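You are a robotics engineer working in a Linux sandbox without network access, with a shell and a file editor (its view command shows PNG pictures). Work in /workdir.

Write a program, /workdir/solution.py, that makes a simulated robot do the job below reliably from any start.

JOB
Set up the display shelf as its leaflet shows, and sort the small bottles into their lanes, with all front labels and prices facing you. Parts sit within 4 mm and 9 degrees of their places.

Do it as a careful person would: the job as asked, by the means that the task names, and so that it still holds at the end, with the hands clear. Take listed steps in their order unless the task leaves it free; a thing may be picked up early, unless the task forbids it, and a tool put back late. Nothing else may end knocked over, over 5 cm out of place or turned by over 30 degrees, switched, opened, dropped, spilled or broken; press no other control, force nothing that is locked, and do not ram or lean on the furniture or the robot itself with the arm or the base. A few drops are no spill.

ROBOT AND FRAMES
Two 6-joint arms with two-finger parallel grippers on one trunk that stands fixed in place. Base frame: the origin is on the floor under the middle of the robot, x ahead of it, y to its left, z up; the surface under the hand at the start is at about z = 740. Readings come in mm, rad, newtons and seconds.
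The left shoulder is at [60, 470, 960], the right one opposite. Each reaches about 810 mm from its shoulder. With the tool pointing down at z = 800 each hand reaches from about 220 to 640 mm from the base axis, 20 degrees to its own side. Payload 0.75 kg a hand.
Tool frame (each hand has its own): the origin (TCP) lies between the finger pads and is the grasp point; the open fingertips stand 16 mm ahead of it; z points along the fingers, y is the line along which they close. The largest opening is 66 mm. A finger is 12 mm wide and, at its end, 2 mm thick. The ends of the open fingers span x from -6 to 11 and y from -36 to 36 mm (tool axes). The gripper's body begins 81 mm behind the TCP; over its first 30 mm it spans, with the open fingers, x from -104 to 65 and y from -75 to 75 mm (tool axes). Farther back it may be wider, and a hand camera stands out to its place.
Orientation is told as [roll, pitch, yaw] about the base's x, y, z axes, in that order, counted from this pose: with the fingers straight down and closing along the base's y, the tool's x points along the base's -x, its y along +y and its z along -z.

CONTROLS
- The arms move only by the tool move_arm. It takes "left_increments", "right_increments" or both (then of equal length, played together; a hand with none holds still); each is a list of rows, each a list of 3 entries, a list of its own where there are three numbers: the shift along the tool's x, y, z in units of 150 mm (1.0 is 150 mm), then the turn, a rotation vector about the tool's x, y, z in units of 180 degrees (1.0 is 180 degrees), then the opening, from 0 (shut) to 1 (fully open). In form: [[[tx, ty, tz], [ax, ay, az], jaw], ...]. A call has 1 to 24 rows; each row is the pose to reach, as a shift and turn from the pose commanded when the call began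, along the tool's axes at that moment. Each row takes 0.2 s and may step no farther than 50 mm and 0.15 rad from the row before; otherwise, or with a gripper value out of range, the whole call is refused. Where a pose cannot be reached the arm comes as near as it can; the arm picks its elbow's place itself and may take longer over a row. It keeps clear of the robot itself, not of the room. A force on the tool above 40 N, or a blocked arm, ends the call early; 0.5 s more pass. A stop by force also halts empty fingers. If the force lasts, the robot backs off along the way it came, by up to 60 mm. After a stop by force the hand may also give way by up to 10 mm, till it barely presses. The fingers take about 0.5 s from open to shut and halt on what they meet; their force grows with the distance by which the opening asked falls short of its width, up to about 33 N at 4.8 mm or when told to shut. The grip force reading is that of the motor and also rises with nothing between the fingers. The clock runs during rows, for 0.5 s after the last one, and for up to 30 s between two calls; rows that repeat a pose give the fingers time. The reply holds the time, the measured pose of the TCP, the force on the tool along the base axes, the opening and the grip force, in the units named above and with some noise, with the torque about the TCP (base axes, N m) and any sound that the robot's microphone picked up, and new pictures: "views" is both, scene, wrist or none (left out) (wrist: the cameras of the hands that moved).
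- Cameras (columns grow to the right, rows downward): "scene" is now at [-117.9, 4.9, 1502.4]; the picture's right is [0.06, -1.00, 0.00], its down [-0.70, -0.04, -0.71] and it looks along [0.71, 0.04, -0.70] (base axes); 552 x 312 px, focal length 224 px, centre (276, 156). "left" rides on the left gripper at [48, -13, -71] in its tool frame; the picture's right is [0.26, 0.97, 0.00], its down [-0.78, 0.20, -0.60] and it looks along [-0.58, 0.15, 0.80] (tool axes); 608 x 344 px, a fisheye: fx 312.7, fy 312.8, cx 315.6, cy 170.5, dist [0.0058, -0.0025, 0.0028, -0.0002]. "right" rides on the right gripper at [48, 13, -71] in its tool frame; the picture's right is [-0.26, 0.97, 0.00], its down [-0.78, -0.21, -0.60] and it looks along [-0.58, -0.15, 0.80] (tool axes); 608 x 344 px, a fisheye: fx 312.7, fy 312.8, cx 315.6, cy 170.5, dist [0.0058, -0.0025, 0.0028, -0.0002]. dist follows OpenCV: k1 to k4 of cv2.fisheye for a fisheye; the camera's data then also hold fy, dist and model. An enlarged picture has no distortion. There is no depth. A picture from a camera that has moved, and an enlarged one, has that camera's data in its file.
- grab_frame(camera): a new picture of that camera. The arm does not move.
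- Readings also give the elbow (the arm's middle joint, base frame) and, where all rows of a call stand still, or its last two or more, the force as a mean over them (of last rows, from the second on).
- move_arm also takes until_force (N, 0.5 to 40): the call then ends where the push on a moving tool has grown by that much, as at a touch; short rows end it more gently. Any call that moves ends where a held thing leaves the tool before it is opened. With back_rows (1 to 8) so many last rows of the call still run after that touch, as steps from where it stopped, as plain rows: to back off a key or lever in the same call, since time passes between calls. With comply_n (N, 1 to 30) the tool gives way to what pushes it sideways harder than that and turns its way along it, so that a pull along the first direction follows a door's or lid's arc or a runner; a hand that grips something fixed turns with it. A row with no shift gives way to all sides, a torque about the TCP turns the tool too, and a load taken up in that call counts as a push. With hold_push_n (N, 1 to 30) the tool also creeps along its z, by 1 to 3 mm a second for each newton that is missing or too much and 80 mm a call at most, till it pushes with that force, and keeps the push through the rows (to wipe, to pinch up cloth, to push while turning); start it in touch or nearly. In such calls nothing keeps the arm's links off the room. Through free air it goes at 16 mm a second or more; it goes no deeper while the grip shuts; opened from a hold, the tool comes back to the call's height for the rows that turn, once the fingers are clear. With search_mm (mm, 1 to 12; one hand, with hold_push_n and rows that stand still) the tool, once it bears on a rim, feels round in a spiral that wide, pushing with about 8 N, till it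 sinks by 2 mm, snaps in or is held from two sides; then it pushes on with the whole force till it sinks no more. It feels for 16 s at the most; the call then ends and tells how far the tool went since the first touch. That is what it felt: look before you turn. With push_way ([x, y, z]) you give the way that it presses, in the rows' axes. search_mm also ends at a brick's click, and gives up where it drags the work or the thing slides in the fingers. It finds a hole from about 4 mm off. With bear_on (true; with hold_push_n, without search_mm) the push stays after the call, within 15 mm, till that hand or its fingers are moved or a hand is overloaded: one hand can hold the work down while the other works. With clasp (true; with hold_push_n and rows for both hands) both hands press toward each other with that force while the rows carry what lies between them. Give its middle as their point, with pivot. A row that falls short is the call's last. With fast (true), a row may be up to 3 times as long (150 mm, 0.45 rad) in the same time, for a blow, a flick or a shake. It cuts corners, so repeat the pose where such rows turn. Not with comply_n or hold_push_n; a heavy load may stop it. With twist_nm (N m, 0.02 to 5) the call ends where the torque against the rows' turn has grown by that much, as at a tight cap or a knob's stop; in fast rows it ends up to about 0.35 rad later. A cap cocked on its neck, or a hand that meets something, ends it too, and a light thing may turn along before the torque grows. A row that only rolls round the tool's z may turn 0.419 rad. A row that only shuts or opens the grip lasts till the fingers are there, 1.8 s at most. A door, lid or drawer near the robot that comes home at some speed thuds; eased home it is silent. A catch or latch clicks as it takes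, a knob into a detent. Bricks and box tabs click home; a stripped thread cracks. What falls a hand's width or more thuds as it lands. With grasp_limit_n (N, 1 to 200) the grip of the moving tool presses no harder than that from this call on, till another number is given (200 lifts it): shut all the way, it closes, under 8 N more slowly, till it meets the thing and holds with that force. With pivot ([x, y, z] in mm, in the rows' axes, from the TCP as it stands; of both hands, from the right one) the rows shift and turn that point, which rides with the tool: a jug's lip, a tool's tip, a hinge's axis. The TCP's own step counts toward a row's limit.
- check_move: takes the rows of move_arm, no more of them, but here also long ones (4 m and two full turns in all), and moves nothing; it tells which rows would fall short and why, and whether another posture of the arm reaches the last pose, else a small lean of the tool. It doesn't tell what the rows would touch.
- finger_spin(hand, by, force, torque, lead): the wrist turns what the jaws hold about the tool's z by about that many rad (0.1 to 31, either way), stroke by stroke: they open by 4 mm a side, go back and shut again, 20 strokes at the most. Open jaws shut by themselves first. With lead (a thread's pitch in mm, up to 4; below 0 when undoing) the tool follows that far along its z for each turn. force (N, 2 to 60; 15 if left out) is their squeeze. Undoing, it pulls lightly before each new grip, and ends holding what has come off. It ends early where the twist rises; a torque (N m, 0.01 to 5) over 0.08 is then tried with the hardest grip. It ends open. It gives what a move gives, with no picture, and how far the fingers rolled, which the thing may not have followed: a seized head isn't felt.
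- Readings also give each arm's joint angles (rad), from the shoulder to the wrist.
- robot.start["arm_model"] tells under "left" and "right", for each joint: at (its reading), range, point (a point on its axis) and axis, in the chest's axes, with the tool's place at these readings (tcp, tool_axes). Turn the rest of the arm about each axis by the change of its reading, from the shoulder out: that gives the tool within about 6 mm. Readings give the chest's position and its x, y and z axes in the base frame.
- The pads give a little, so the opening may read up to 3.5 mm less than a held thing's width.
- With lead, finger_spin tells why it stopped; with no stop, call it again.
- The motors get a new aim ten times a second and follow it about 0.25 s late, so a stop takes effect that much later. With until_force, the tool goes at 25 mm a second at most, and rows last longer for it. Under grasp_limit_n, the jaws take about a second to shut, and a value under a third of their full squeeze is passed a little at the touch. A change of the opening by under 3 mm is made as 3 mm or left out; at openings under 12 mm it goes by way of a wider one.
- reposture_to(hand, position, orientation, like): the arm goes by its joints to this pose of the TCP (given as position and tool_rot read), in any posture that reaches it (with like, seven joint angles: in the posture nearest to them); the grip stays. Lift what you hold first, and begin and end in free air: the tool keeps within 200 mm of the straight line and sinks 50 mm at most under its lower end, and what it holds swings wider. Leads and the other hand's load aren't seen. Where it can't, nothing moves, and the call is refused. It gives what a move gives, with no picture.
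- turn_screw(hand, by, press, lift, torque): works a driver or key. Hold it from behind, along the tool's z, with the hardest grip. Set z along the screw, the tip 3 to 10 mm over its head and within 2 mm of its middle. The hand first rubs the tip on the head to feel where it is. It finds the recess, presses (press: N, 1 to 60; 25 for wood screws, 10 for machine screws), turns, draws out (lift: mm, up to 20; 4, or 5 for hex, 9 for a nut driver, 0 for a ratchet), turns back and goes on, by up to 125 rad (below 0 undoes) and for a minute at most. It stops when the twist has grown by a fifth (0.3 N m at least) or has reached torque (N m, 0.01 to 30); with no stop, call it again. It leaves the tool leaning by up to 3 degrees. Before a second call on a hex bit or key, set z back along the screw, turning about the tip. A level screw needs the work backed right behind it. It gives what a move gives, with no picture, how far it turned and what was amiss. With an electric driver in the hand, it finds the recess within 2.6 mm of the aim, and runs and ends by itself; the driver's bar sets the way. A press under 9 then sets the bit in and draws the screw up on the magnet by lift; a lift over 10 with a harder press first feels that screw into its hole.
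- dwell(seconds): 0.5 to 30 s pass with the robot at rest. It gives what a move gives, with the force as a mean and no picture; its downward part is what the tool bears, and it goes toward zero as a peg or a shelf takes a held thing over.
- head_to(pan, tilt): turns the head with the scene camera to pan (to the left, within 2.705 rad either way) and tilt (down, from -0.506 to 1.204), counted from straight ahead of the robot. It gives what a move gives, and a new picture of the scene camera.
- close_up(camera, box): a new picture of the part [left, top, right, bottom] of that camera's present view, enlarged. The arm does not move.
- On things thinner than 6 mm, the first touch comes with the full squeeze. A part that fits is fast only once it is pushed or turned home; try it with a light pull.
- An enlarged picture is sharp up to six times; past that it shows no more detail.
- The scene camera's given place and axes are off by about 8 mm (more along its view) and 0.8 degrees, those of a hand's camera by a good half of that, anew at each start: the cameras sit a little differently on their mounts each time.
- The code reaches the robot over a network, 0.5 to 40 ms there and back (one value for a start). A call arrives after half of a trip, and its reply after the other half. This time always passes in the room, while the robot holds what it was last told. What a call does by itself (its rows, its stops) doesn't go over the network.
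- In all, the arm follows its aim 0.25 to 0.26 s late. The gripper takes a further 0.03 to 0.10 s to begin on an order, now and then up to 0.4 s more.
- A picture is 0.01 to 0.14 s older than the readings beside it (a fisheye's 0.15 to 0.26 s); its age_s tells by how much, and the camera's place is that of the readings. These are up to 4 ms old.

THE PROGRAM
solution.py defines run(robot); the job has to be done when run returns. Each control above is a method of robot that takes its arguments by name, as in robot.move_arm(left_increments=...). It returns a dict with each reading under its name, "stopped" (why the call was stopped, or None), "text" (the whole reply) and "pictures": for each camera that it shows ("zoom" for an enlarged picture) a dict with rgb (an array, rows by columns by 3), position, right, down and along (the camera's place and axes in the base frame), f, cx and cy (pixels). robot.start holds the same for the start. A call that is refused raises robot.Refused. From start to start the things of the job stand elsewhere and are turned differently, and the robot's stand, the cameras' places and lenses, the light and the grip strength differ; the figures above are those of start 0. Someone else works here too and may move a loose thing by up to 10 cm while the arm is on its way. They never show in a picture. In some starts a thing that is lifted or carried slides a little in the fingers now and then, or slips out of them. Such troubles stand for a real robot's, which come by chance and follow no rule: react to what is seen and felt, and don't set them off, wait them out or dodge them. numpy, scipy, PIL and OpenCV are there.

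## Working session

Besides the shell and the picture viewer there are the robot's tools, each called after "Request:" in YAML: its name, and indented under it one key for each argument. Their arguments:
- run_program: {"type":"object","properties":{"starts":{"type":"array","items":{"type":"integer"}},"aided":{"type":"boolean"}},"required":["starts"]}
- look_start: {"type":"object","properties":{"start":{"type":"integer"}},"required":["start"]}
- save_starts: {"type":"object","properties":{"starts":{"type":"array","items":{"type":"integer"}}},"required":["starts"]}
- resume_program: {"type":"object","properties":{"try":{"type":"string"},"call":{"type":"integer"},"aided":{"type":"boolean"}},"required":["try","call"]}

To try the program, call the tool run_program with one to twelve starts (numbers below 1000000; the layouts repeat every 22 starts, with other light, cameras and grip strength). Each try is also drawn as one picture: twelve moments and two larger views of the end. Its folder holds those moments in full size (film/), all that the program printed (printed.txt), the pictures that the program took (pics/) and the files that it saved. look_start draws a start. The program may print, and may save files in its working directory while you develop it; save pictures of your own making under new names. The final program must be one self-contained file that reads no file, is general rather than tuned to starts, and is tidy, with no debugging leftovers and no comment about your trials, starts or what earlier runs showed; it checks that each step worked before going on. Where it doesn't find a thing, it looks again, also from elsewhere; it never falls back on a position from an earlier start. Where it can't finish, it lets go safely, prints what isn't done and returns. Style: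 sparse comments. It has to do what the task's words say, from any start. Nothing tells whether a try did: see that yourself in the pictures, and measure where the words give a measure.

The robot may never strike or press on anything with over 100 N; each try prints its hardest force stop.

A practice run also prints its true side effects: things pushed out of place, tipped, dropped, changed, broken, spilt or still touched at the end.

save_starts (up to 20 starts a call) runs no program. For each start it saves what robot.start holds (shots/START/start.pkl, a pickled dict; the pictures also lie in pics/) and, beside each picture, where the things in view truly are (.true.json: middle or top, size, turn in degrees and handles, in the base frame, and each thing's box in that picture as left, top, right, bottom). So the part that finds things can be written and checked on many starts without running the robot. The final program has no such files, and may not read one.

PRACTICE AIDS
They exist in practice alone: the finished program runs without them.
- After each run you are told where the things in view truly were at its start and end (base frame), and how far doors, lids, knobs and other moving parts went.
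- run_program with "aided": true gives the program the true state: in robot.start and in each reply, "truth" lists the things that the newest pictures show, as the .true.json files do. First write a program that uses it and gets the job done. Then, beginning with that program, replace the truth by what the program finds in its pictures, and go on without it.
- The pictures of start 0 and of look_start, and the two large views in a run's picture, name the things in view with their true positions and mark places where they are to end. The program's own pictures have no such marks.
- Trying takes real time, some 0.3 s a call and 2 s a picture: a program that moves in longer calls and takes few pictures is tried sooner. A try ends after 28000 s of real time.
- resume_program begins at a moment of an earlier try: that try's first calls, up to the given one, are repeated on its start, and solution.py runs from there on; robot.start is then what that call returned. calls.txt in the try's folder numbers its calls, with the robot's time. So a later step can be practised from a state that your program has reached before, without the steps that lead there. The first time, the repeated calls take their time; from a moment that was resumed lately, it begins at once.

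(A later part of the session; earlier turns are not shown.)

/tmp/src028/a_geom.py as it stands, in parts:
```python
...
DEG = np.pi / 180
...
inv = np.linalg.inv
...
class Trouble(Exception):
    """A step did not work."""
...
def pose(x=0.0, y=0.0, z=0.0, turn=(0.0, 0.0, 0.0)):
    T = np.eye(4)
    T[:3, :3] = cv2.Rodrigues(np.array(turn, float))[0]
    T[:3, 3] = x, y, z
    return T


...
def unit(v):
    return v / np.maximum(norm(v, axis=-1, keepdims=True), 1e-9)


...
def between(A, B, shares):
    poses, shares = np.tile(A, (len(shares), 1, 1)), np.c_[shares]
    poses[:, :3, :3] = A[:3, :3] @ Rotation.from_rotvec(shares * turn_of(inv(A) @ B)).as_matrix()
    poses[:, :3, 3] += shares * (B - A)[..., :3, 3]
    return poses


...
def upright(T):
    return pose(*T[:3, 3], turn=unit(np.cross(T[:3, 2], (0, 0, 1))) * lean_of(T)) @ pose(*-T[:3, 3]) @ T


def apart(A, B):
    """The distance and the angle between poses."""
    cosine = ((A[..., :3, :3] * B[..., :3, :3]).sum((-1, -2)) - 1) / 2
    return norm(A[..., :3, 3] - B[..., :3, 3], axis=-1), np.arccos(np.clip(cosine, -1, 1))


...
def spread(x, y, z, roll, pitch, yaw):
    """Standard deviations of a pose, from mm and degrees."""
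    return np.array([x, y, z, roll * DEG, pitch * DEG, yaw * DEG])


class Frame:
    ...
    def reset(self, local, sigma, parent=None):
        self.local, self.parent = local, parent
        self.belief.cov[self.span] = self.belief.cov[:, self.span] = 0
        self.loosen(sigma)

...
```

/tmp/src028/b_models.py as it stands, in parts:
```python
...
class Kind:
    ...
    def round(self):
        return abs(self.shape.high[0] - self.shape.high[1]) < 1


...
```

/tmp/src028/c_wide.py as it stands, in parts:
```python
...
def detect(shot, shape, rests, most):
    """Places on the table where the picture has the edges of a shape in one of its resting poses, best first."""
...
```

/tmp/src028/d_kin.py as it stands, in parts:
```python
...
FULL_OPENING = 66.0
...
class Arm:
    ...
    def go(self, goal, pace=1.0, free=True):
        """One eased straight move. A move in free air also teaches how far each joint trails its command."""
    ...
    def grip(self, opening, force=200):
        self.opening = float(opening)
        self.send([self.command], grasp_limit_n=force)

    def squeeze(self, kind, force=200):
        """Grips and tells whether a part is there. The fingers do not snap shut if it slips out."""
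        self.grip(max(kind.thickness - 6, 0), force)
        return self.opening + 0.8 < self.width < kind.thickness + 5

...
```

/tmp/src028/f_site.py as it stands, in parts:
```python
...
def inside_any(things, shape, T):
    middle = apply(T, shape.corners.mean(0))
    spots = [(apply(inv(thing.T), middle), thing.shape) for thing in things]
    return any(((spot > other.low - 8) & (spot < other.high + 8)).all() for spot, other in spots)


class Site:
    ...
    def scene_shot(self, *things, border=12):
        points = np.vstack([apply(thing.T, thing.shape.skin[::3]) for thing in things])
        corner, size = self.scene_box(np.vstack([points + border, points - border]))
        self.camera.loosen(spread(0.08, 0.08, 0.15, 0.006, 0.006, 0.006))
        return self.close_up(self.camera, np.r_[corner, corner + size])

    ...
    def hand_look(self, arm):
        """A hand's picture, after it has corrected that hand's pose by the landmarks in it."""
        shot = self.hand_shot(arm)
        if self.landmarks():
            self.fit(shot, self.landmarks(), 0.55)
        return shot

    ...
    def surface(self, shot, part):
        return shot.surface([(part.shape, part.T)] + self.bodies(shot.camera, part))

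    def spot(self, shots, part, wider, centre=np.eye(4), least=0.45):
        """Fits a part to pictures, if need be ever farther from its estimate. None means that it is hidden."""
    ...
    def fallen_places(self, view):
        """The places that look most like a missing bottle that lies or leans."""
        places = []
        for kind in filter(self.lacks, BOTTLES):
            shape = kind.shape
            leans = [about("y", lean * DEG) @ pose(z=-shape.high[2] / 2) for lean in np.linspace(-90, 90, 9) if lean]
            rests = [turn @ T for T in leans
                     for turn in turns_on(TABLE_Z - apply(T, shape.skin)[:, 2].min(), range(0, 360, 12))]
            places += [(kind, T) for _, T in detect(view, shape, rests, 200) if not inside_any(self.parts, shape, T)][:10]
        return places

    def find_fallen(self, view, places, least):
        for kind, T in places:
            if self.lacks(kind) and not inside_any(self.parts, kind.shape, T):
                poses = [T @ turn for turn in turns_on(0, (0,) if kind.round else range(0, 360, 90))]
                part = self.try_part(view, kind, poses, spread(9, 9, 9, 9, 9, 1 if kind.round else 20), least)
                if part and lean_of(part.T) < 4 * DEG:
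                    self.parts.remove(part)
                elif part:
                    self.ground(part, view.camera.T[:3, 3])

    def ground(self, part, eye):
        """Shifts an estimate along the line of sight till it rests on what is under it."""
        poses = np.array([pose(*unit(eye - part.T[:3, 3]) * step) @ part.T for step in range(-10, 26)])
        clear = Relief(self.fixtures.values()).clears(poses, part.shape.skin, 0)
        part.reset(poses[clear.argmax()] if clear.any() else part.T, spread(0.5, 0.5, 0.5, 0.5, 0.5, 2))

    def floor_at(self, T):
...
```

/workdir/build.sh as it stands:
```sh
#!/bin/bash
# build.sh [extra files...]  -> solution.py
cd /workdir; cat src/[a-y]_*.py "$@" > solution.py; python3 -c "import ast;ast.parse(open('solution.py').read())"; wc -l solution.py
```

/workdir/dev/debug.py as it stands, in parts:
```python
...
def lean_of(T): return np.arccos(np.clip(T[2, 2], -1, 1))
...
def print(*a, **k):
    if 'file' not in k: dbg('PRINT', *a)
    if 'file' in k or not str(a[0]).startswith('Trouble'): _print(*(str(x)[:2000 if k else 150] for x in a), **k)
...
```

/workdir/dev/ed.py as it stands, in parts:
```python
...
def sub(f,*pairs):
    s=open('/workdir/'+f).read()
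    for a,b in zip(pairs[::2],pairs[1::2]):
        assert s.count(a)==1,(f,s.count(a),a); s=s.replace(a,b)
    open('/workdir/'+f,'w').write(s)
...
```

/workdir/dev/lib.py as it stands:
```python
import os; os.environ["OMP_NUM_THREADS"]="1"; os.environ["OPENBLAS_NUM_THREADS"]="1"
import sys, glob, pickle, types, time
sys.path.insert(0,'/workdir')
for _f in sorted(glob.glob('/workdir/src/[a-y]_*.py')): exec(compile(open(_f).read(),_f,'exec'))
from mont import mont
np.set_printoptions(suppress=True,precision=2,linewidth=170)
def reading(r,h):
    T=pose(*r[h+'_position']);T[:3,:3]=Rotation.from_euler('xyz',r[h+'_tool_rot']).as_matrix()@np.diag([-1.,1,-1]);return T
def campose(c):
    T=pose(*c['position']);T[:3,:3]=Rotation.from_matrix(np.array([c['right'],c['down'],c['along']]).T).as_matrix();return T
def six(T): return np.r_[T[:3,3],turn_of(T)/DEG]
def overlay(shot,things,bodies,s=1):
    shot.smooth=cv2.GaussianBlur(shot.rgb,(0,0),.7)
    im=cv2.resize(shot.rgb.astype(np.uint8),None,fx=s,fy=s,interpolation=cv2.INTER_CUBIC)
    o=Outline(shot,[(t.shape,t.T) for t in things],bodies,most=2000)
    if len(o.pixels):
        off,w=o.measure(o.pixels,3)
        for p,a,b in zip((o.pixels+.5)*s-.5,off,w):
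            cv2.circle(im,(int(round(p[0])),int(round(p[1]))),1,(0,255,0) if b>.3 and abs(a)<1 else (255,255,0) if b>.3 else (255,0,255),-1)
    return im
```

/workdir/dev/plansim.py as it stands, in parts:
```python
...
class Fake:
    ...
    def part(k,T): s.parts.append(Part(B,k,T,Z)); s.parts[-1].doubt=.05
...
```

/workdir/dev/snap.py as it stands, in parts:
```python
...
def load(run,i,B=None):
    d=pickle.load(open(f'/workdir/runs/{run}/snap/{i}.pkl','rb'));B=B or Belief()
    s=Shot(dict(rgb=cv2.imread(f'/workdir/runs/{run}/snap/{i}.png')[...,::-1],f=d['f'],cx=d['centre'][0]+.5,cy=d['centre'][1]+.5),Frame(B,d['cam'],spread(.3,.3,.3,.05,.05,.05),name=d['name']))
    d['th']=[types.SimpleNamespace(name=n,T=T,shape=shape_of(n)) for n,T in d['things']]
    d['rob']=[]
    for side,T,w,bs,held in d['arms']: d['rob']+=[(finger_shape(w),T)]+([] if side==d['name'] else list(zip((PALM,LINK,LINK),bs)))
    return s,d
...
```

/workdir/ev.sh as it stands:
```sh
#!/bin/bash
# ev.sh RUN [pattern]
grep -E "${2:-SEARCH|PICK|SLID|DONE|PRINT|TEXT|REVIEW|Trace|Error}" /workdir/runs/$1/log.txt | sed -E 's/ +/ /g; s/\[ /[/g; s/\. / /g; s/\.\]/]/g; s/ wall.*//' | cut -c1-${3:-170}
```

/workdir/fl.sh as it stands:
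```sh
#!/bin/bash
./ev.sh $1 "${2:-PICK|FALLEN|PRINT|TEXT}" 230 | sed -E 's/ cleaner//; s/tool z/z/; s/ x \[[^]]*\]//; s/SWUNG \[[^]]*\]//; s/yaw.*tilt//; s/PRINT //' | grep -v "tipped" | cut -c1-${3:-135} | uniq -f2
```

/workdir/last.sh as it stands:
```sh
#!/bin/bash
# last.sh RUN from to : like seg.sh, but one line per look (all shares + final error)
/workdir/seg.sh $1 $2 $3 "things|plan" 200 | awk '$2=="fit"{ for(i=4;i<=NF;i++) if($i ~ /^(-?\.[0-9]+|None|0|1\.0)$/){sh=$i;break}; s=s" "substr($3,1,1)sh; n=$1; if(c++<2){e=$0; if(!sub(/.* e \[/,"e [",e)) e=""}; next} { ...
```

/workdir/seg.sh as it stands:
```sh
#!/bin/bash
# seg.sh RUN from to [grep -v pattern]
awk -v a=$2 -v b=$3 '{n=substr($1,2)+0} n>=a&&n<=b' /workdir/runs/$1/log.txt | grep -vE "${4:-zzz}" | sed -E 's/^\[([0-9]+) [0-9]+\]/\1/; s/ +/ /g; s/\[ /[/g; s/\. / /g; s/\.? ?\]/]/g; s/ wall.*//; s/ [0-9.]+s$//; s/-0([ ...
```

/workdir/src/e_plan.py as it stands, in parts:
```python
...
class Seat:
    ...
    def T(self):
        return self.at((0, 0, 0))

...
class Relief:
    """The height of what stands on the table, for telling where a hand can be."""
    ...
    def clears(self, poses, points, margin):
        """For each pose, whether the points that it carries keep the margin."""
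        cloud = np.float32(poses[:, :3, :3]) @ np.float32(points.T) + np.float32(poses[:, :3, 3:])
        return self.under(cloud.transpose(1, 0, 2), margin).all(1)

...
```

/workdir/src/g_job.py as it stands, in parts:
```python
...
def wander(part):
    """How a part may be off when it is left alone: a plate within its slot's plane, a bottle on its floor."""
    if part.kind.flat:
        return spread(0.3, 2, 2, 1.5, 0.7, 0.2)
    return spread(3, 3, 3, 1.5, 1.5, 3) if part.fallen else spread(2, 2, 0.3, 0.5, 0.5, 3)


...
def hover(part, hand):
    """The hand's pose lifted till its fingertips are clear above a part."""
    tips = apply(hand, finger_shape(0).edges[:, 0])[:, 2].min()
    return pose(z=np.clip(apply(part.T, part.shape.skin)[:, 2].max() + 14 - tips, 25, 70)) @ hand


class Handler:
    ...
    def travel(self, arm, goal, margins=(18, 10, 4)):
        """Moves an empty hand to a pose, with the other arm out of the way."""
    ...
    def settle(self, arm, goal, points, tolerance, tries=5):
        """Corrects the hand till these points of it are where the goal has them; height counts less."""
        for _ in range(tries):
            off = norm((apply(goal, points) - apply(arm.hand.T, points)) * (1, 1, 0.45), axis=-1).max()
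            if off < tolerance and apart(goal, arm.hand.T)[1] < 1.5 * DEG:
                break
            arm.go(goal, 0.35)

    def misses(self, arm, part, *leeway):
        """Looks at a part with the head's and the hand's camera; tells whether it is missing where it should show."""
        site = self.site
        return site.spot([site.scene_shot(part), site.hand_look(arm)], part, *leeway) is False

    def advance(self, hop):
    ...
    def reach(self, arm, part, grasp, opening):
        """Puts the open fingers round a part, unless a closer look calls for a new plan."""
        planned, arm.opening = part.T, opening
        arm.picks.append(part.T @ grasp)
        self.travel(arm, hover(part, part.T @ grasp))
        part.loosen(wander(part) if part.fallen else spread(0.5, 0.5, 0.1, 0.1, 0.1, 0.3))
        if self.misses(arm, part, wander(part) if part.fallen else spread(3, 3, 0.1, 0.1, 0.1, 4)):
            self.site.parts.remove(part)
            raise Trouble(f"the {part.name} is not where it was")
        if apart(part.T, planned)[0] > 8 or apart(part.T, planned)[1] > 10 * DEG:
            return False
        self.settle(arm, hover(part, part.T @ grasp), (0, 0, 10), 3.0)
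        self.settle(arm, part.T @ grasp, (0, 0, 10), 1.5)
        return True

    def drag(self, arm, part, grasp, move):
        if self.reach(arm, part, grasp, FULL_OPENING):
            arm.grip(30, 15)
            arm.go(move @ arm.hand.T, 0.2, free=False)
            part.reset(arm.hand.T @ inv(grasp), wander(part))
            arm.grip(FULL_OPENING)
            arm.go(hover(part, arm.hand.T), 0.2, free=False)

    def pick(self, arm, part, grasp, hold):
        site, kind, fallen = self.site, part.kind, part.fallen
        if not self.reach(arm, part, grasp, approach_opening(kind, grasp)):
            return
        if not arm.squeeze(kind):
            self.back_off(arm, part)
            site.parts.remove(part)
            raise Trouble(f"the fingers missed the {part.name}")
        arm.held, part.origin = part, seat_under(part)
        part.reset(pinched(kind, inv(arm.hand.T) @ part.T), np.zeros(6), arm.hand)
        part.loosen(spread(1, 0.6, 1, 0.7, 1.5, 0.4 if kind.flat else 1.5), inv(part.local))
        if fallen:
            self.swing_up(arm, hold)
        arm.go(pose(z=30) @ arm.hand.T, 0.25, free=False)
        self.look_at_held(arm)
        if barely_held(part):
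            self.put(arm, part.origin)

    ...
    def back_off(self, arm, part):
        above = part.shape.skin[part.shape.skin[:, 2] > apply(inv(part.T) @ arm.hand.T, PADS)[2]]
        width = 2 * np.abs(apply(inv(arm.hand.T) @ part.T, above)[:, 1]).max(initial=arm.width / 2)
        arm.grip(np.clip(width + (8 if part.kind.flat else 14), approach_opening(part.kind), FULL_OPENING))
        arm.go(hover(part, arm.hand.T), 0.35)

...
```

```bash
cd /workdir; ./last.sh 029_start5 303 320 150; grep -n "^\[316" runs/029_start5/log.txt | cut -c1-700 | head -2; sed -n '314,320p' runs/029_start5/calls.txt | cut -c1-260; cd dev;  python3 snap.py 029_start5 0.9 306 307 315
```

```text
303 go left [291 41 813] err [-1 .2 -2.1] [.2 .1 -.1] w 66.0 F[.1, -1.7, -5.4]
303 DRAGGED FALLEN [289 -4 765 -73 -71 -71] e [-.2 8.8 1.8] yaw -2 tilt 93/90
303 PICK FALLEN left bathroom [289 -4 765 -73 -71 -71] tool z [-.0, -.54, -.84] x [.06, .84, -.54] at [7 0 158] room .26
304 go left [290 41 826] err [-.3 -.1 -3.2] [.3 .2 .1] w 52.0 
305 go left [301 97 842] err [-.5 -.6 2.5] [0 -.2 -.1] w 52.0 
306 go left [299 125 830] err [1.1 0 2.8] [-.3 -.1 .2] w 52.0 
307 go left [298 154 815] err [.8 -.6 -1] [-.2 -.1 0] w 52.0 
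307 go left [298 154 815] err [.8 -.6 -1] [-.2 -.1 0] w 52.0 
309 s.84 l.26 s.84 l.26 s.84 l.24 e [3.5 10.7 -4.6] yaw -6 tilt 93/90
310 go left [302 156 810] err [1.3 .3 -.9] [.1 -.1 -.2] w 52.0 
311 go left [302 156 757] err [.7 -.5 4.3] [-.2 -.3 .3] w 52.7 
312 go left [302 156 757] err [.9 -.1 3.9] [-.7 .2 .4] w 52.6 
313 go left [302 156 757] err [1.2 -.2 4] [-.7 .1 .3] w 53.0 
314 go left [302 156 757] err [1.2 -.3 3.8] [-.5 .2 .5] w 53.0 
315 go left [302 156 757] err [1.5 -.4 3.7] [-.5 .1 .4] w 53.3 
316 TEXT stopped in row 1 (left hand): the force on the tool passed its limit at 62 N (the readings are from after the stop); the commanded pose is no
317 PRINT Trouble: the left arm stopped: stopped in row 1 (left hand): the force on the tool passed its limit at 62 N (the readings are from after the
318 TEXT stopped in row 2 (left hand): the force on the tool passed its limit at 62 N (the readings are from after the stop); the commanded pose is no
319 PRINT Trouble: the left arm stopped: stopped in row 2 (left hand): the force on the tool passed its limit at 62 N (the readings are from after the
320 go left [305 152 821] err [-3.4 -.9 -8] [.9 -.5 -1.2] w 27.1 
913:[316 433] TEXT stopped in row 1 (left hand): the force on the tool passed its limit at 62 N (the readings are from after the stop); the commanded pose is now the measured one ["left joints allow a turn about the tool's z of: [0.524, -5.411]", 'stops so far: 1, the hardest at 62 N', 'stopped in row 1 (left hand): the force on the tool passed its limit at 62 N (the readings are from after the stop); the commanded pose is now the measured one']
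314 430.8 s move_arm
315 431.9 s move_arm
316 432.6 s move_arm
317 433.3 s reposture_to
318 434.1 s move_arm
319 434.8 s reposture_to
320 437.0 s move_armTraceback (most recent call last):
  File "/workdir/dev/snap.py", line 15, in <module>
    s,d=load(sys.argv[1],int(a.rstrip('r')))
        ~~~~^^^^^^^^^^^^^^^^^^^^^^^^^^^^^^^^
  File "/workdir/dev/snap.py", line 6, in load
    d=pickle.load(open(f'/workdir/runs/{run}/snap/{i}.pkl','rb'));B=B or Belief()
                  ~~~~^^^^^^^^^^^^^^^^^^^^^^^^^^^^^^^^^^^^^^^^^^
FileNotFoundError: [Errno 2] No such file or directory: '/workdir/runs/029_start5/snap/306.pkl'
```

```bash
cd /workdir; ./last.sh 029_start5 294 303 130; cd dev;  python3 snap.py 029_start5 0.9 308 309
```

```text
294 s.86 s.36 s.73 s.46 s1.0 e [1 13 -1] yaw 94 tilt 90/90
294 SEARCH 10293 True 8 set() [0 1 2 3]
294 REVIEW 2.2/0 None None None shelf [407 124.7 740 0 0 .3]
294 DRAG FALLEN left bathroom [291 -6 764 -87 -61 -86] [7 0 45] to [288 -1 764 -72 -72 -72]
295 go left [309 36 828] err [-1.5 .5 0] [0 -.1 0] w 66.0 
296 go left [309 36 813] err [-.4 .3 -.8] [0 .1 -.1] w 66.0 
298 s.86 l.62 s.87 l.58 e [-.1 10 2.2] yaw -3 tilt 93/90
299 go left [308 35 770] err [-.8 -.9 .1] [.3 .1 .3] w 66.0 
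300 grip left 30 53.0 13.4 shift [.8 -1 -.1 .3 .3 0]
301 go left [291 41 770] err [1.3 0 -.4] [-.2 0 -.2] w 53.0 F[6.0, -9.8, -2.6]
302 grip left 66.0 66.0 .2 shift [.4 1.1 -.2 -.1 -.1 -.4]
303 go left [291 41 813] err [-1 .2 -2.1] [.2 .1 -.1] w 66.0 F[.1, -1.7, -5.4]
303 DRAGGED FALLEN [289 -4 765 -73 -71 -71] e [-.2 8.8 1.8] yaw -2 tilt 93/90
303 PICK FALLEN left bathroom [289 -4 765 -73 -71 -71] tool z [-.0, -.54, -.84] x [.06, .84, -.54] at [7 0 158] room .26
```

View /workdir/m.png

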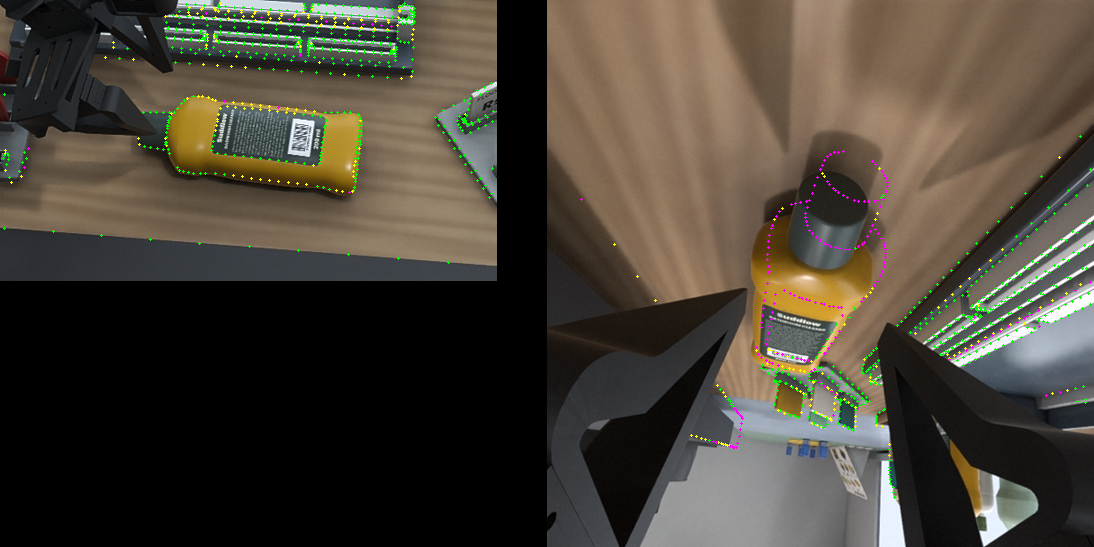

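```bash
cd /workdir; ./last.sh 029_start5 320 337 110 | grep -v " go " | tail -8; echo; ./last.sh 029_start5 360 373 110 | grep -v " go " | tail -8; echo; ./last.sh 029_start5 702 733 120 | head -32
```

```text
324 s.9 s.9 s.91 s.91 s.94 s.94 s.9 s.9 
324 label 0 doubt 4
324 s.89 s.9 e [-4.3 10.8 .2] yaw 2 tilt 0/0
324 label 0 doubt 4
337 s.84 s.84 s.89 s.89 s.82 s.85 s.96 s.94 s.95 s.97 s.94 s.41 s.49 s.41 s.42 s.44 s.4 s.32 s.44 s.11 s.24 s.
337 SEARCH 10331 True 8 set() [0 1 2 3]
337 REVIEW 2.2/0 None None None shelf [407 124.7 740 0 0 .3]
337 PICK right bathroom [612 -290 744 0 0 8] tool z [.21, .53, -.82] x [.31, .76, .57] at [-3 -6 162] room .30

368 s.76 r.87 s.76 r.87 
368 release [-.5 .2 .6 -.5 .2 .6] [-.2 .4 -.5]
370 grip right 52.0 52.4 .1 shift [-2.3 -.5 .8 0 -.4 -.1]
373 s.75 r.92 s.77 r.91 
373 DONE bathroom [-.1 .1 .2 0 .1 -.6]
373 PICK FALLEN right bathroom [693 -321 749 -4 -32 -25] tool z [.26, -.14, -.96] x [-.94, .17, -.28] at [5 1 

702 s.88 l.88 s.89 l.88 e [-2.9 11.2 .6] yaw 0 tilt 0/0
702 label 0 doubt 4
702 label 0 doubt 4
702 DONE bleach [-1.8 .9 -.3 -.1 -.1 .7] e [-2.9 11.2 .6] yaw 0 tilt 0/0
702 PICK left bleach [603 408 745 0 0 -75] tool z [.24, -.41, -.88] x [-.44, .77, -.47] at [0 0 182] room .33
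703 go left [603 405 978] err [-.4 0 0] [0 .1 0] w 49.1 
704 go left [603 408 978] err [-1.2 .4 -.4] [0 0 .4] w 49.1 
705 go left [603 408 963] err [.7 .8 -.1] [.2 -.2 0] w 49.1 
707 s.89 l.8 s.88 l.84 e [-2.9 11.1 .7] yaw 0 tilt 0/0
707 label 0 doubt 4
707 label 1 doubt 4
708 go left [603 408 963] err [-.7 -.5 1.1] [.2 -.1 .1] w 49.1 
709 go left [603 408 927] err [.3 .7 -.2] [.1 .2 -.3] w 49.1 
710 grip left 19.5 25.0 30.8 shift [.4 -.1 1.2 0 -.4 -.2]
711 go left [603 409 955] err [0 1.3 -2.9] [0 .3 .4] w 25.0 F[3.0, .1, -7.0]
713 s.85 l.78 s.85 l.78 e [-3.1 10.7 -.2] yaw 1 tilt 1/0
713 label -2 doubt 4
713 label 0 doubt 4
713 CARRY left bleach [290 0 740 0 0 -120]
714 go left [603 409 1117] err [1.5 2.4 .6] [-.3 -.4 .1] w 25.0 
716 s.79 l.81 s.79 l.8 e [-3.1 10.6 0] yaw 0 tilt 0/0
716 label 0 doubt 4
716 label -1 doubt 4
717 go left [447 206 1109] err [-.6 .1 1.6] [-.2 .1 .1] w 25.0 
718 go left [290 1 1101] err [.1 .6 -2.6] [.4 0 0] w 25.0 
718 go left [290 1 1101] err [.1 .6 -2.6] [.4 0 0] w 25.0 
720 s.91 l.8 s.91 l.82 e [-.7 9.3 .7] yaw -1 tilt 0/0
720 label 2 doubt 4
720 label 0 doubt 4
720 put
721 go left [290 0 927] err [.7 .4 .3] [0 -.3 -.4] w 25.0 
723 s.93 l.81 s.93 l.81 e [0 9.2 .3] yaw 0 tilt 0/0
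```

```bash
cd /workdir; grep -E "^\[(33[1-7]) " runs/029_start5/log.txt | grep -v FAIL | sed -E 's/ +/ /g' | cut -c1-140; ./ev.sh 029_start5 "SEARCH|plan " 60| awk -F'[][ ]' '$2>560 && $2<740' | grep -v None; cd dev; python3 - <<'EOF'
from snap import *
for i in (10011,10293,10331,590,676,702,731,736):
    try: d=pickle.load(open(f'/workdir/runs/029_start5/snap/{i}.pkl','rb'))
    except Exception: continue
    print(i,[(n[:5],T[:3,3].round().tolist(),round(lean_of(T)/DEG)) for n,T in d['things'] if n in('floor cleaner','bathroom cleaner')], [(t['name'][6:11],np.round(t['centre']).tolist(),t.get('tilt')) for t in d['truth'] if 'floor cleaner b' in t['name']])
EOF
python3 snap.py 029_start5 1 10331
```

```text
[332 442] fit scene bathroom cleaner 0.49 [16.1 2.6 -0.7 2. -6.2 6.8] 0.1s
[336 442] fit scene bathroom cleaner 0.55 [1.6 3.2 2.6 4. 2. 9.9] 0.1s
[336 442] fit scene bathroom cleaner 0.5 [-3.9 0.1 2. -0. -0.1 12. ] 0.1s
[337 442] fit scene bathroom cleaner 0.78 [15.9 0.4 2.6 2.5 -9. -1.7] 0.1s
[337 442] fit scene platform 1.0 [ 0. 0. -0. 0. 0. -0.] 0.0s
[337 442] SEARCH 10331 True 8 set() [0 1 2 3]
[337 442] REVIEW 2.2/0 None None None shelf [407. 124.7 740. 0. -0. 0.3]
[337 442] plan bathroom cleaner None 1.4s
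[337 442] plan bathroom cleaner None 1.4s
[337 442] plan bathroom cleaner 2.4 1.7s
[337 442] plan bathroom cleaner None 1.4s
[337 442] plan bathroom cleaner 6.2 0.3s
[337 442] PICK right bathroom cleaner [ 612. -290. 744. -0. 0. 8.] tool z [0.21, 0.53, -0.82] x [0.31, 0.76, 0.57] at [ -3. -6. 162.] room 0
[590 814] SEARCH 10588 True 8 set() [0 1 2 3]
[590 814] plan bleach 4.2 0.9s
[615 881] plan bleach 11.8 0.2s
[631 895] plan bleach 7.0 0.2s
[631 895] plan bleach 14.8 3.0s
[631 895] plan bleach 5.9 0.1s
[644 919] plan bleach 5.1 0.1s
[677 952] plan floor cleaner 2.7 1.0s
[677 952] plan bleach 6.4 0.5s
[688 971] plan bleach 5.8 0.1s
[702 984] plan floor cleaner 2.7 1.0s
[702 984] plan bleach 6.4 0.5s
[713 1001] plan bleach 5.7 0.4s
[733 1027] plan floor cleaner 2.7 0.9s
10011 [('bathr', [527.0, -118.0, 744.0], 0), ('floor', [530.0, -206.0, 744.0], 0), ('bathr', [611.0, -290.0, 744.0], 0), ('floor', [608.0, -203.0, 744.0], 0), ('floor', [514.0, 410.0, 744.0], 0), ('bathr', [615.0, 573.0, 744.0], 0)] [('floor', [517.0, 399.0, 829.0], 0), ('floor', [530.0, -217.0, 829.0], 0)]
10293 [('bathr', [528.0, -118.0, 744.0], 0), ('floor', [531.0, -206.0, 744.0], 0), ('bathr', [612.0, -290.0, 744.0], 0), ('floor', [609.0, -203.0, 744.0], 0), ('floor', [514.0, 410.0, 744.0], 0), ('bathr', [291.0, -6.0, 764.0], 92)] [('floor', [517.0, 399.0, 829.0], 0), ('floor', [530.0, -217.0, 829.0], 0)]
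10331 [('bathr', [528.0, -118.0, 744.0], 0), ('floor', [531.0, -206.0, 744.0], 0), ('bathr', [612.0, -290.0, 744.0], 0), ('floor', [609.0, -203.0, 744.0], 0), ('floor', [514.0, 410.0, 744.0], 0), ('bathr', [693.0, -321.0, 749.0], 32)] [('floor', [517.0, 399.0, 829.0], 0), ('floor', [530.0, -217.0, 829.0], 0)]
590 [('bathr', [528.0, -119.0, 744.0], 0), ('floor', [531.0, -206.0, 745.0], 0), ('bathr', [292.0, 99.0, 740.0], 0), ('floor', [609.0, -203.0, 744.0], 0), ('bathr', [542.0, 163.0, 757.0], 0), ('floor', [523.0, 432.0, 752.0], 71)] [('floor', [568.0, 353.0, 782.0], 78), ('floor', [530.0, -217.0, 829.0], 0)]
676 [('bathr', [528.0, -119.0, 744.0], 0), ('floor', [531.0, -206.0, 745.0], 0), ('bathr', [292.0, 99.0, 739.0], 0), ('floor', [610.0, -203.0, 744.0], 0), ('bathr', [542.0, 163.0, 757.0], 0), ('floor', [509.0, 425.0, 768.0], 79)] [('floor', [568.0, 353.0, 782.0], 78), ('floor', [530.0, -217.0, 829.0], 0)]
702 [('bathr', [528.0, -119.0, 744.0], 0), ('floor', [531.0, -206.0, 745.0], 0), ('bathr', [292.0, 99.0, 739.0], 0), ('floor', [610.0, -203.0, 744.0], 0), ('bathr', [542.0, 163.0, 757.0], 0), ('floor', [509.0, 425.0, 768.0], 79)] [('floor', [569.0, 355.0, 782.0], 78), ('floor', [530.0, -217.0, 829.0], 0)]
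```

View /workdir/m.png

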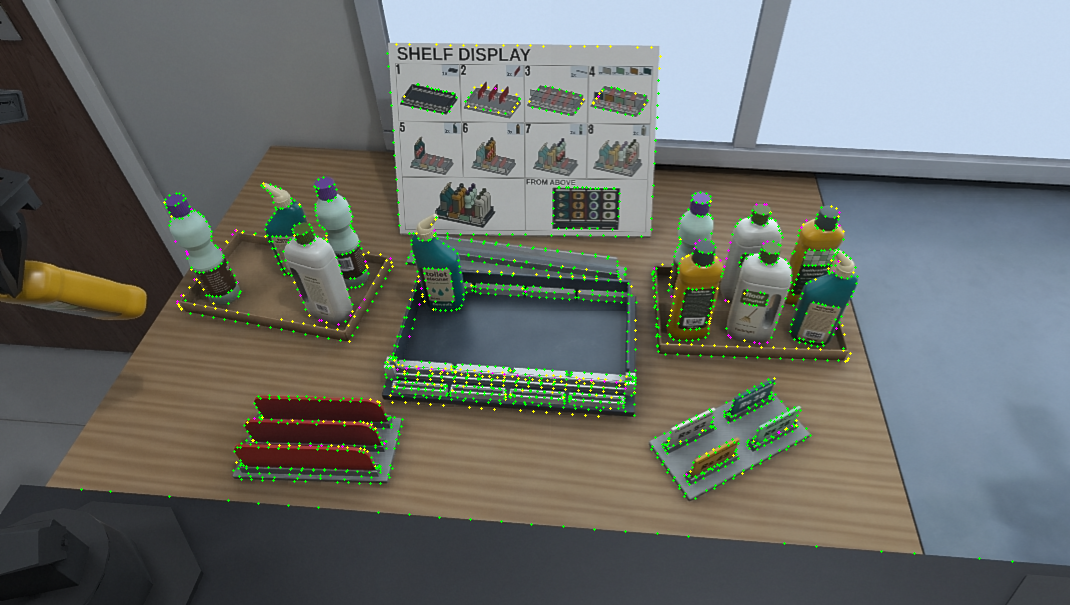

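```bash
cd /workdir/dev; python3 - <<'EOF'
from ed import *
sub('src/g_job.py','''        site = self.site
        return site.spot([site.scene_shot(part), site.hand_look(arm)], part, *leeway) is False
''','''        shots = [self.site.scene_shot(part), self.site.hand_look(arm)]
        return self.site.spot(shots[::-1] if part.fallen else shots, part, *leeway) is False
''','''        if apart(part.T, planned)[0] > 8 or apart(part.T, planned)[1] > 10 * DEG:
            return False
        self.settle(arm, hover(part, part.T @ grasp), (0, 0, 10), 3.0)
        self.settle(arm, part.T @ grasp, (0, 0, 10), 1.5)
        return True
''','''        distance, angle = apart(part.T @ grasp, planned)
        if distance > (4 if part.fallen else 8) or angle > 10 * DEG:
            return False
        self.settle(arm, hover(part, part.T @ grasp), (0, 0, 10), 3.0)
        self.settle(arm, part.T @ grasp, (0, 0, 10), 1.5, 2 if part.fallen else 5)
        return True
''','''        planned, arm.opening = part.T, opening
        arm.picks.append(part.T @ grasp)
        self.travel(arm, hover(part, part.T @ grasp))
''','''        planned, arm.opening = part.T @ grasp, opening
        arm.picks.append(planned)
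        self.travel(arm, hover(part, planned))
''','''            arm.grip(30, 15)
            arm.go(move @ arm.hand.T, 0.2, free=False)
            part.reset(arm.hand.T @ inv(grasp), wander(part))
            arm.grip(FULL_OPENING)
''','''            try:
                arm.grip(30, 15)
                arm.go(move @ arm.hand.T, 0.2, free=False)
            finally:
                part.reset(arm.hand.T @ inv(grasp), wander(part))
                arm.grip(FULL_OPENING)
''','''        if not arm.squeeze(kind):
            self.back_off(arm, part)
            site.parts.remove(part)
            raise Trouble(f"the fingers missed the {part.name}")
''','''        try:
            if not arm.squeeze(kind):
                raise Trouble(f"the fingers missed the {part.name}")
        except Trouble:
            self.back_off(arm, part)
            self.site.parts.remove(part)
            raise
''','site, kind, fallen = self.site, part.kind, part.fallen','kind, fallen = part.kind, part.fallen')
sub('src/f_site.py','''                if part and lean_of(part.T) < 4 * DEG:
''','''                if part and (lean_of(part.T) < 4 * DEG or self.mostly_hidden(view, part)):
''','''    def ground(self, part, eye):
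        """Shifts an estimate along the line of sight till it rests on what is under it."""
        poses = np.array([pose(*unit(eye - part.T[:3, 3]) * step) @ part.T for step in range(-10, 26)])
        clear = Relief(self.fixtures.values()).clears(poses, part.shape.skin, 0)
        part.reset(poses[clear.argmax()] if clear.any() else part.T, spread(0.5, 0.5, 0.5, 0.5, 0.5, 2))
''','''    def mostly_hidden(self, view, part):
        return len(self.surface(view, part)[0]) < 0.25 * len(view.surface([(part.shape, part.T)])[0])

    def ground(self, part, eye):
        """Levels an estimate that is nearly level, and shifts it along the line of sight onto what is under it."""
        T, lean = part.T, lean_of(part.T)
        if 86 * DEG < lean < 95 * DEG:
            T = between(upright(T), T, [90 * DEG / lean])[0]
        poses = np.array([pose(*unit(eye - T[:3, 3]) * step) @ T for step in range(-10, 26)])
        clear = Relief(self.fixtures.values()).clears(poses, part.shape.skin, 0)
        part.reset(poses[clear.argmax()] if clear.any() else T, spread(0.5, 0.5, 0.5, 0.5, 0.5, 2))
''','''            places += [(kind, T) for _, T in detect(view, shape, rests, 200) if not inside_any(self.parts, shape, T)][:10]
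''','''            found = detect(view, shape, rests, 200)
            places += [(kind, T) for _, T in found if not inside_any(self.parts, shape, T)][:10]
''')
EOF
cd ..; grep -n "def between" -A12 src/a_geom.py; awk 'length>120{print FILENAME": "FNR}' src/*.py; ./fl.sh 029_start1 "FALLEN|PRINT|TEXT" 110; ./fl.sh 029_start0 "FALLEN|PRINT|TEXT" 110; ./fl.sh 029_start8 "FALLEN|PRINT|TEXT|SWUNG|DONE" 110 | awk -F'[][ ]' '$2>690'
```

```text
68:def between(A, B, shares):
69-    poses, shares = np.tile(A, (len(shares), 1, 1)), np.c_[shares]
70-    poses[:, :3, :3] = A[:3, :3] @ Rotation.from_rotvec(shares * turn_of(inv(A) @ B)).as_matrix()
71-    poses[:, :3, 3] += shares * (B - A)[..., :3, 3]
72-    return poses
73-
74-
75-def lean_of(T):
76-    return np.arccos(np.clip(T[2, 2], -1, 1))
77-
78-
79-def upright(T):
80-    return pose(*T[:3, 3], turn=unit(np.cross(T[:3, 2], (0, 0, 1))) * lean_of(T)) @ pose(*-T[:3, 3]) @ T
[124 152] Tr TIP toilet [293 97 772]
[144 173] PICK FALLEN left toilet [304 94 761 4 -55 3] z [-0.35, 0.01, -0.94] at [9 9 146] room 0.50
[292 365] Tr TIP bathroom [292 18 775]
[311 384] PICK FALLEN right bathroom [265 7 766 44 86 -45] z [-0.2, 0.24, -0.95] at [-11 0 157] room 0.50
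[430 548] Tr TIP bleach [289 101 770]
[458 595] PICK FALLEN left bleach [294 88 761 -54 -63 -72] z [0.29, -0.01, -0.96] at [10 -3 173] room 0.27
[587 761] Tr TIP floor [291 -160 770]
[608 783] PICK FALLEN right floor [292 -149 761 69 -69 68] z [-0.01, 0.26, -0.97] at [7 4 159] room 0.18
[701 901] The display is set up.
[102 139] Tr TIP toilet [288 104 770]
[122 162] PICK FALLEN left toilet [302 114 757 75 22 -142] z [-0.44, 0.42, -0.79] at [-4 11 145] room 0.23
[240 327] Tr TIP bathroom [330 80 770]
[259 345] DRAG FALLEN left bathroom [340 68 767 -89 -61 -90] [7 1 45] to [199 52 767 129 10 123]
[273 393] DRAGGED FALLEN [201 48 763 128 9 124] est-true [6.2 -1 0.6]  92/90
[273 393] PICK FALLEN left bathroom [201 48 763 128 9 124] z [-0.03, -0.09, -1.0] at [6 -0 162] room 0.38
[304 438] Trouble: the bathroom is not seen in the fingers.
[407 571] Tr TIP bleach [290 98 771]
[426 591] PICK FALLEN left bleach [290 98 763 66 68 -72] z [-0.02, -0.31, -0.95] at [-7 0 176] room 0.27
[553 758] Tr TIP floor [270 102 769]
[555 763] Trouble: the right arm cannot reach its aim.
[568 771] DRAG FALLEN left floor [250 38 763 -47 79 46] [-7 -0 45] to [272 -44 763 -47 79 46]
[578 808] DRAGGED FALLEN [274 -42 758 -45 79 48] est-true [6.9 -3.2 1.8]  88/90
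[578 808] PICK FALLEN left floor [274 -42 758 -45 79 48] z [-0.24, -0.4, -0.89] at [-3 4 167] room 0.50
[668 911] The display is set up.
[697 930] PICK FALLEN left floor [314 104 762 -60 75 58] z [0.31, 0.18, -0.93] at [-10 7 162] room 0.25
[708 966]  lean 65 pads [-2.3 4.4 160.9] 
[711 970]  lean 37 pads [-2.8 4.5 162.2] 
[714 974]  lean 9 pads [-1.4 4 163.5] 
[717 978]  lean 1 pads [-1.4 4 163.5] 
[740 1006] DONE floor [1.7 0.9 0.1 0.8 0 0.2]
[740 1006] PICK FALLEN left floor [247 -28 763 -70 67 61] z [-0.16, -0.7, -0.69] at [-7 2 163] room 0.31
[752 1023]  lean 63 pads [3.5 4.8 161.3] est-true [0.4 0.9 0.2]  63/63
[755 1027]  lean 33 pads [5.3 5.2 160.2] est-true [0.4 0.9 -0.1]  33/33
[758 1031]  lean 10 pads [5.9 5.2 159 ] est-true [0.4 1.5 0.3]  10/10
[761 1034]  lean 3 pads [5.9 5.2 159 ] est-true [0.9 1.3 -0.2]  3/3
[783 1056] DONE floor [-0.1 -0.5 -0.1 -0.1 0 0.3] est-true [1.4 0.6 -0.6]  0/0
[796 1078] TEXT stopped in row 7 (right hand): the held thing left the tool; the commanded pose is now the mea
[797 1079] Trouble: the right arm stopped: stopped in row 7 (right hand): the held thing left the tool; the co
```

```bash
cd /workdir; ./build.sh dev/debug.py; cat sum.sh; python3 -m pyflakes solution.py 2>&1 | head -5; rm -rf runs/02[4-8]*/snap
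```

```text
2220 solution.py
#!/bin/bash
cd /workdir; date; rm -rf runs/$1*/pics; for r in runs/$1*; do b=$(basename $r); echo "== $b picks $(grep -c PICK $r/log.txt) puts $(grep -c ' put' $r/log.txt)"; ./ev.sh $b "SEARCH|SLID|PRINT (Tr|St|No)|TEXT|REVIEW|Trace|Error" 200 | sed 's/ shelf \[.*//'; done
python3.13: No module named pyflakes
```

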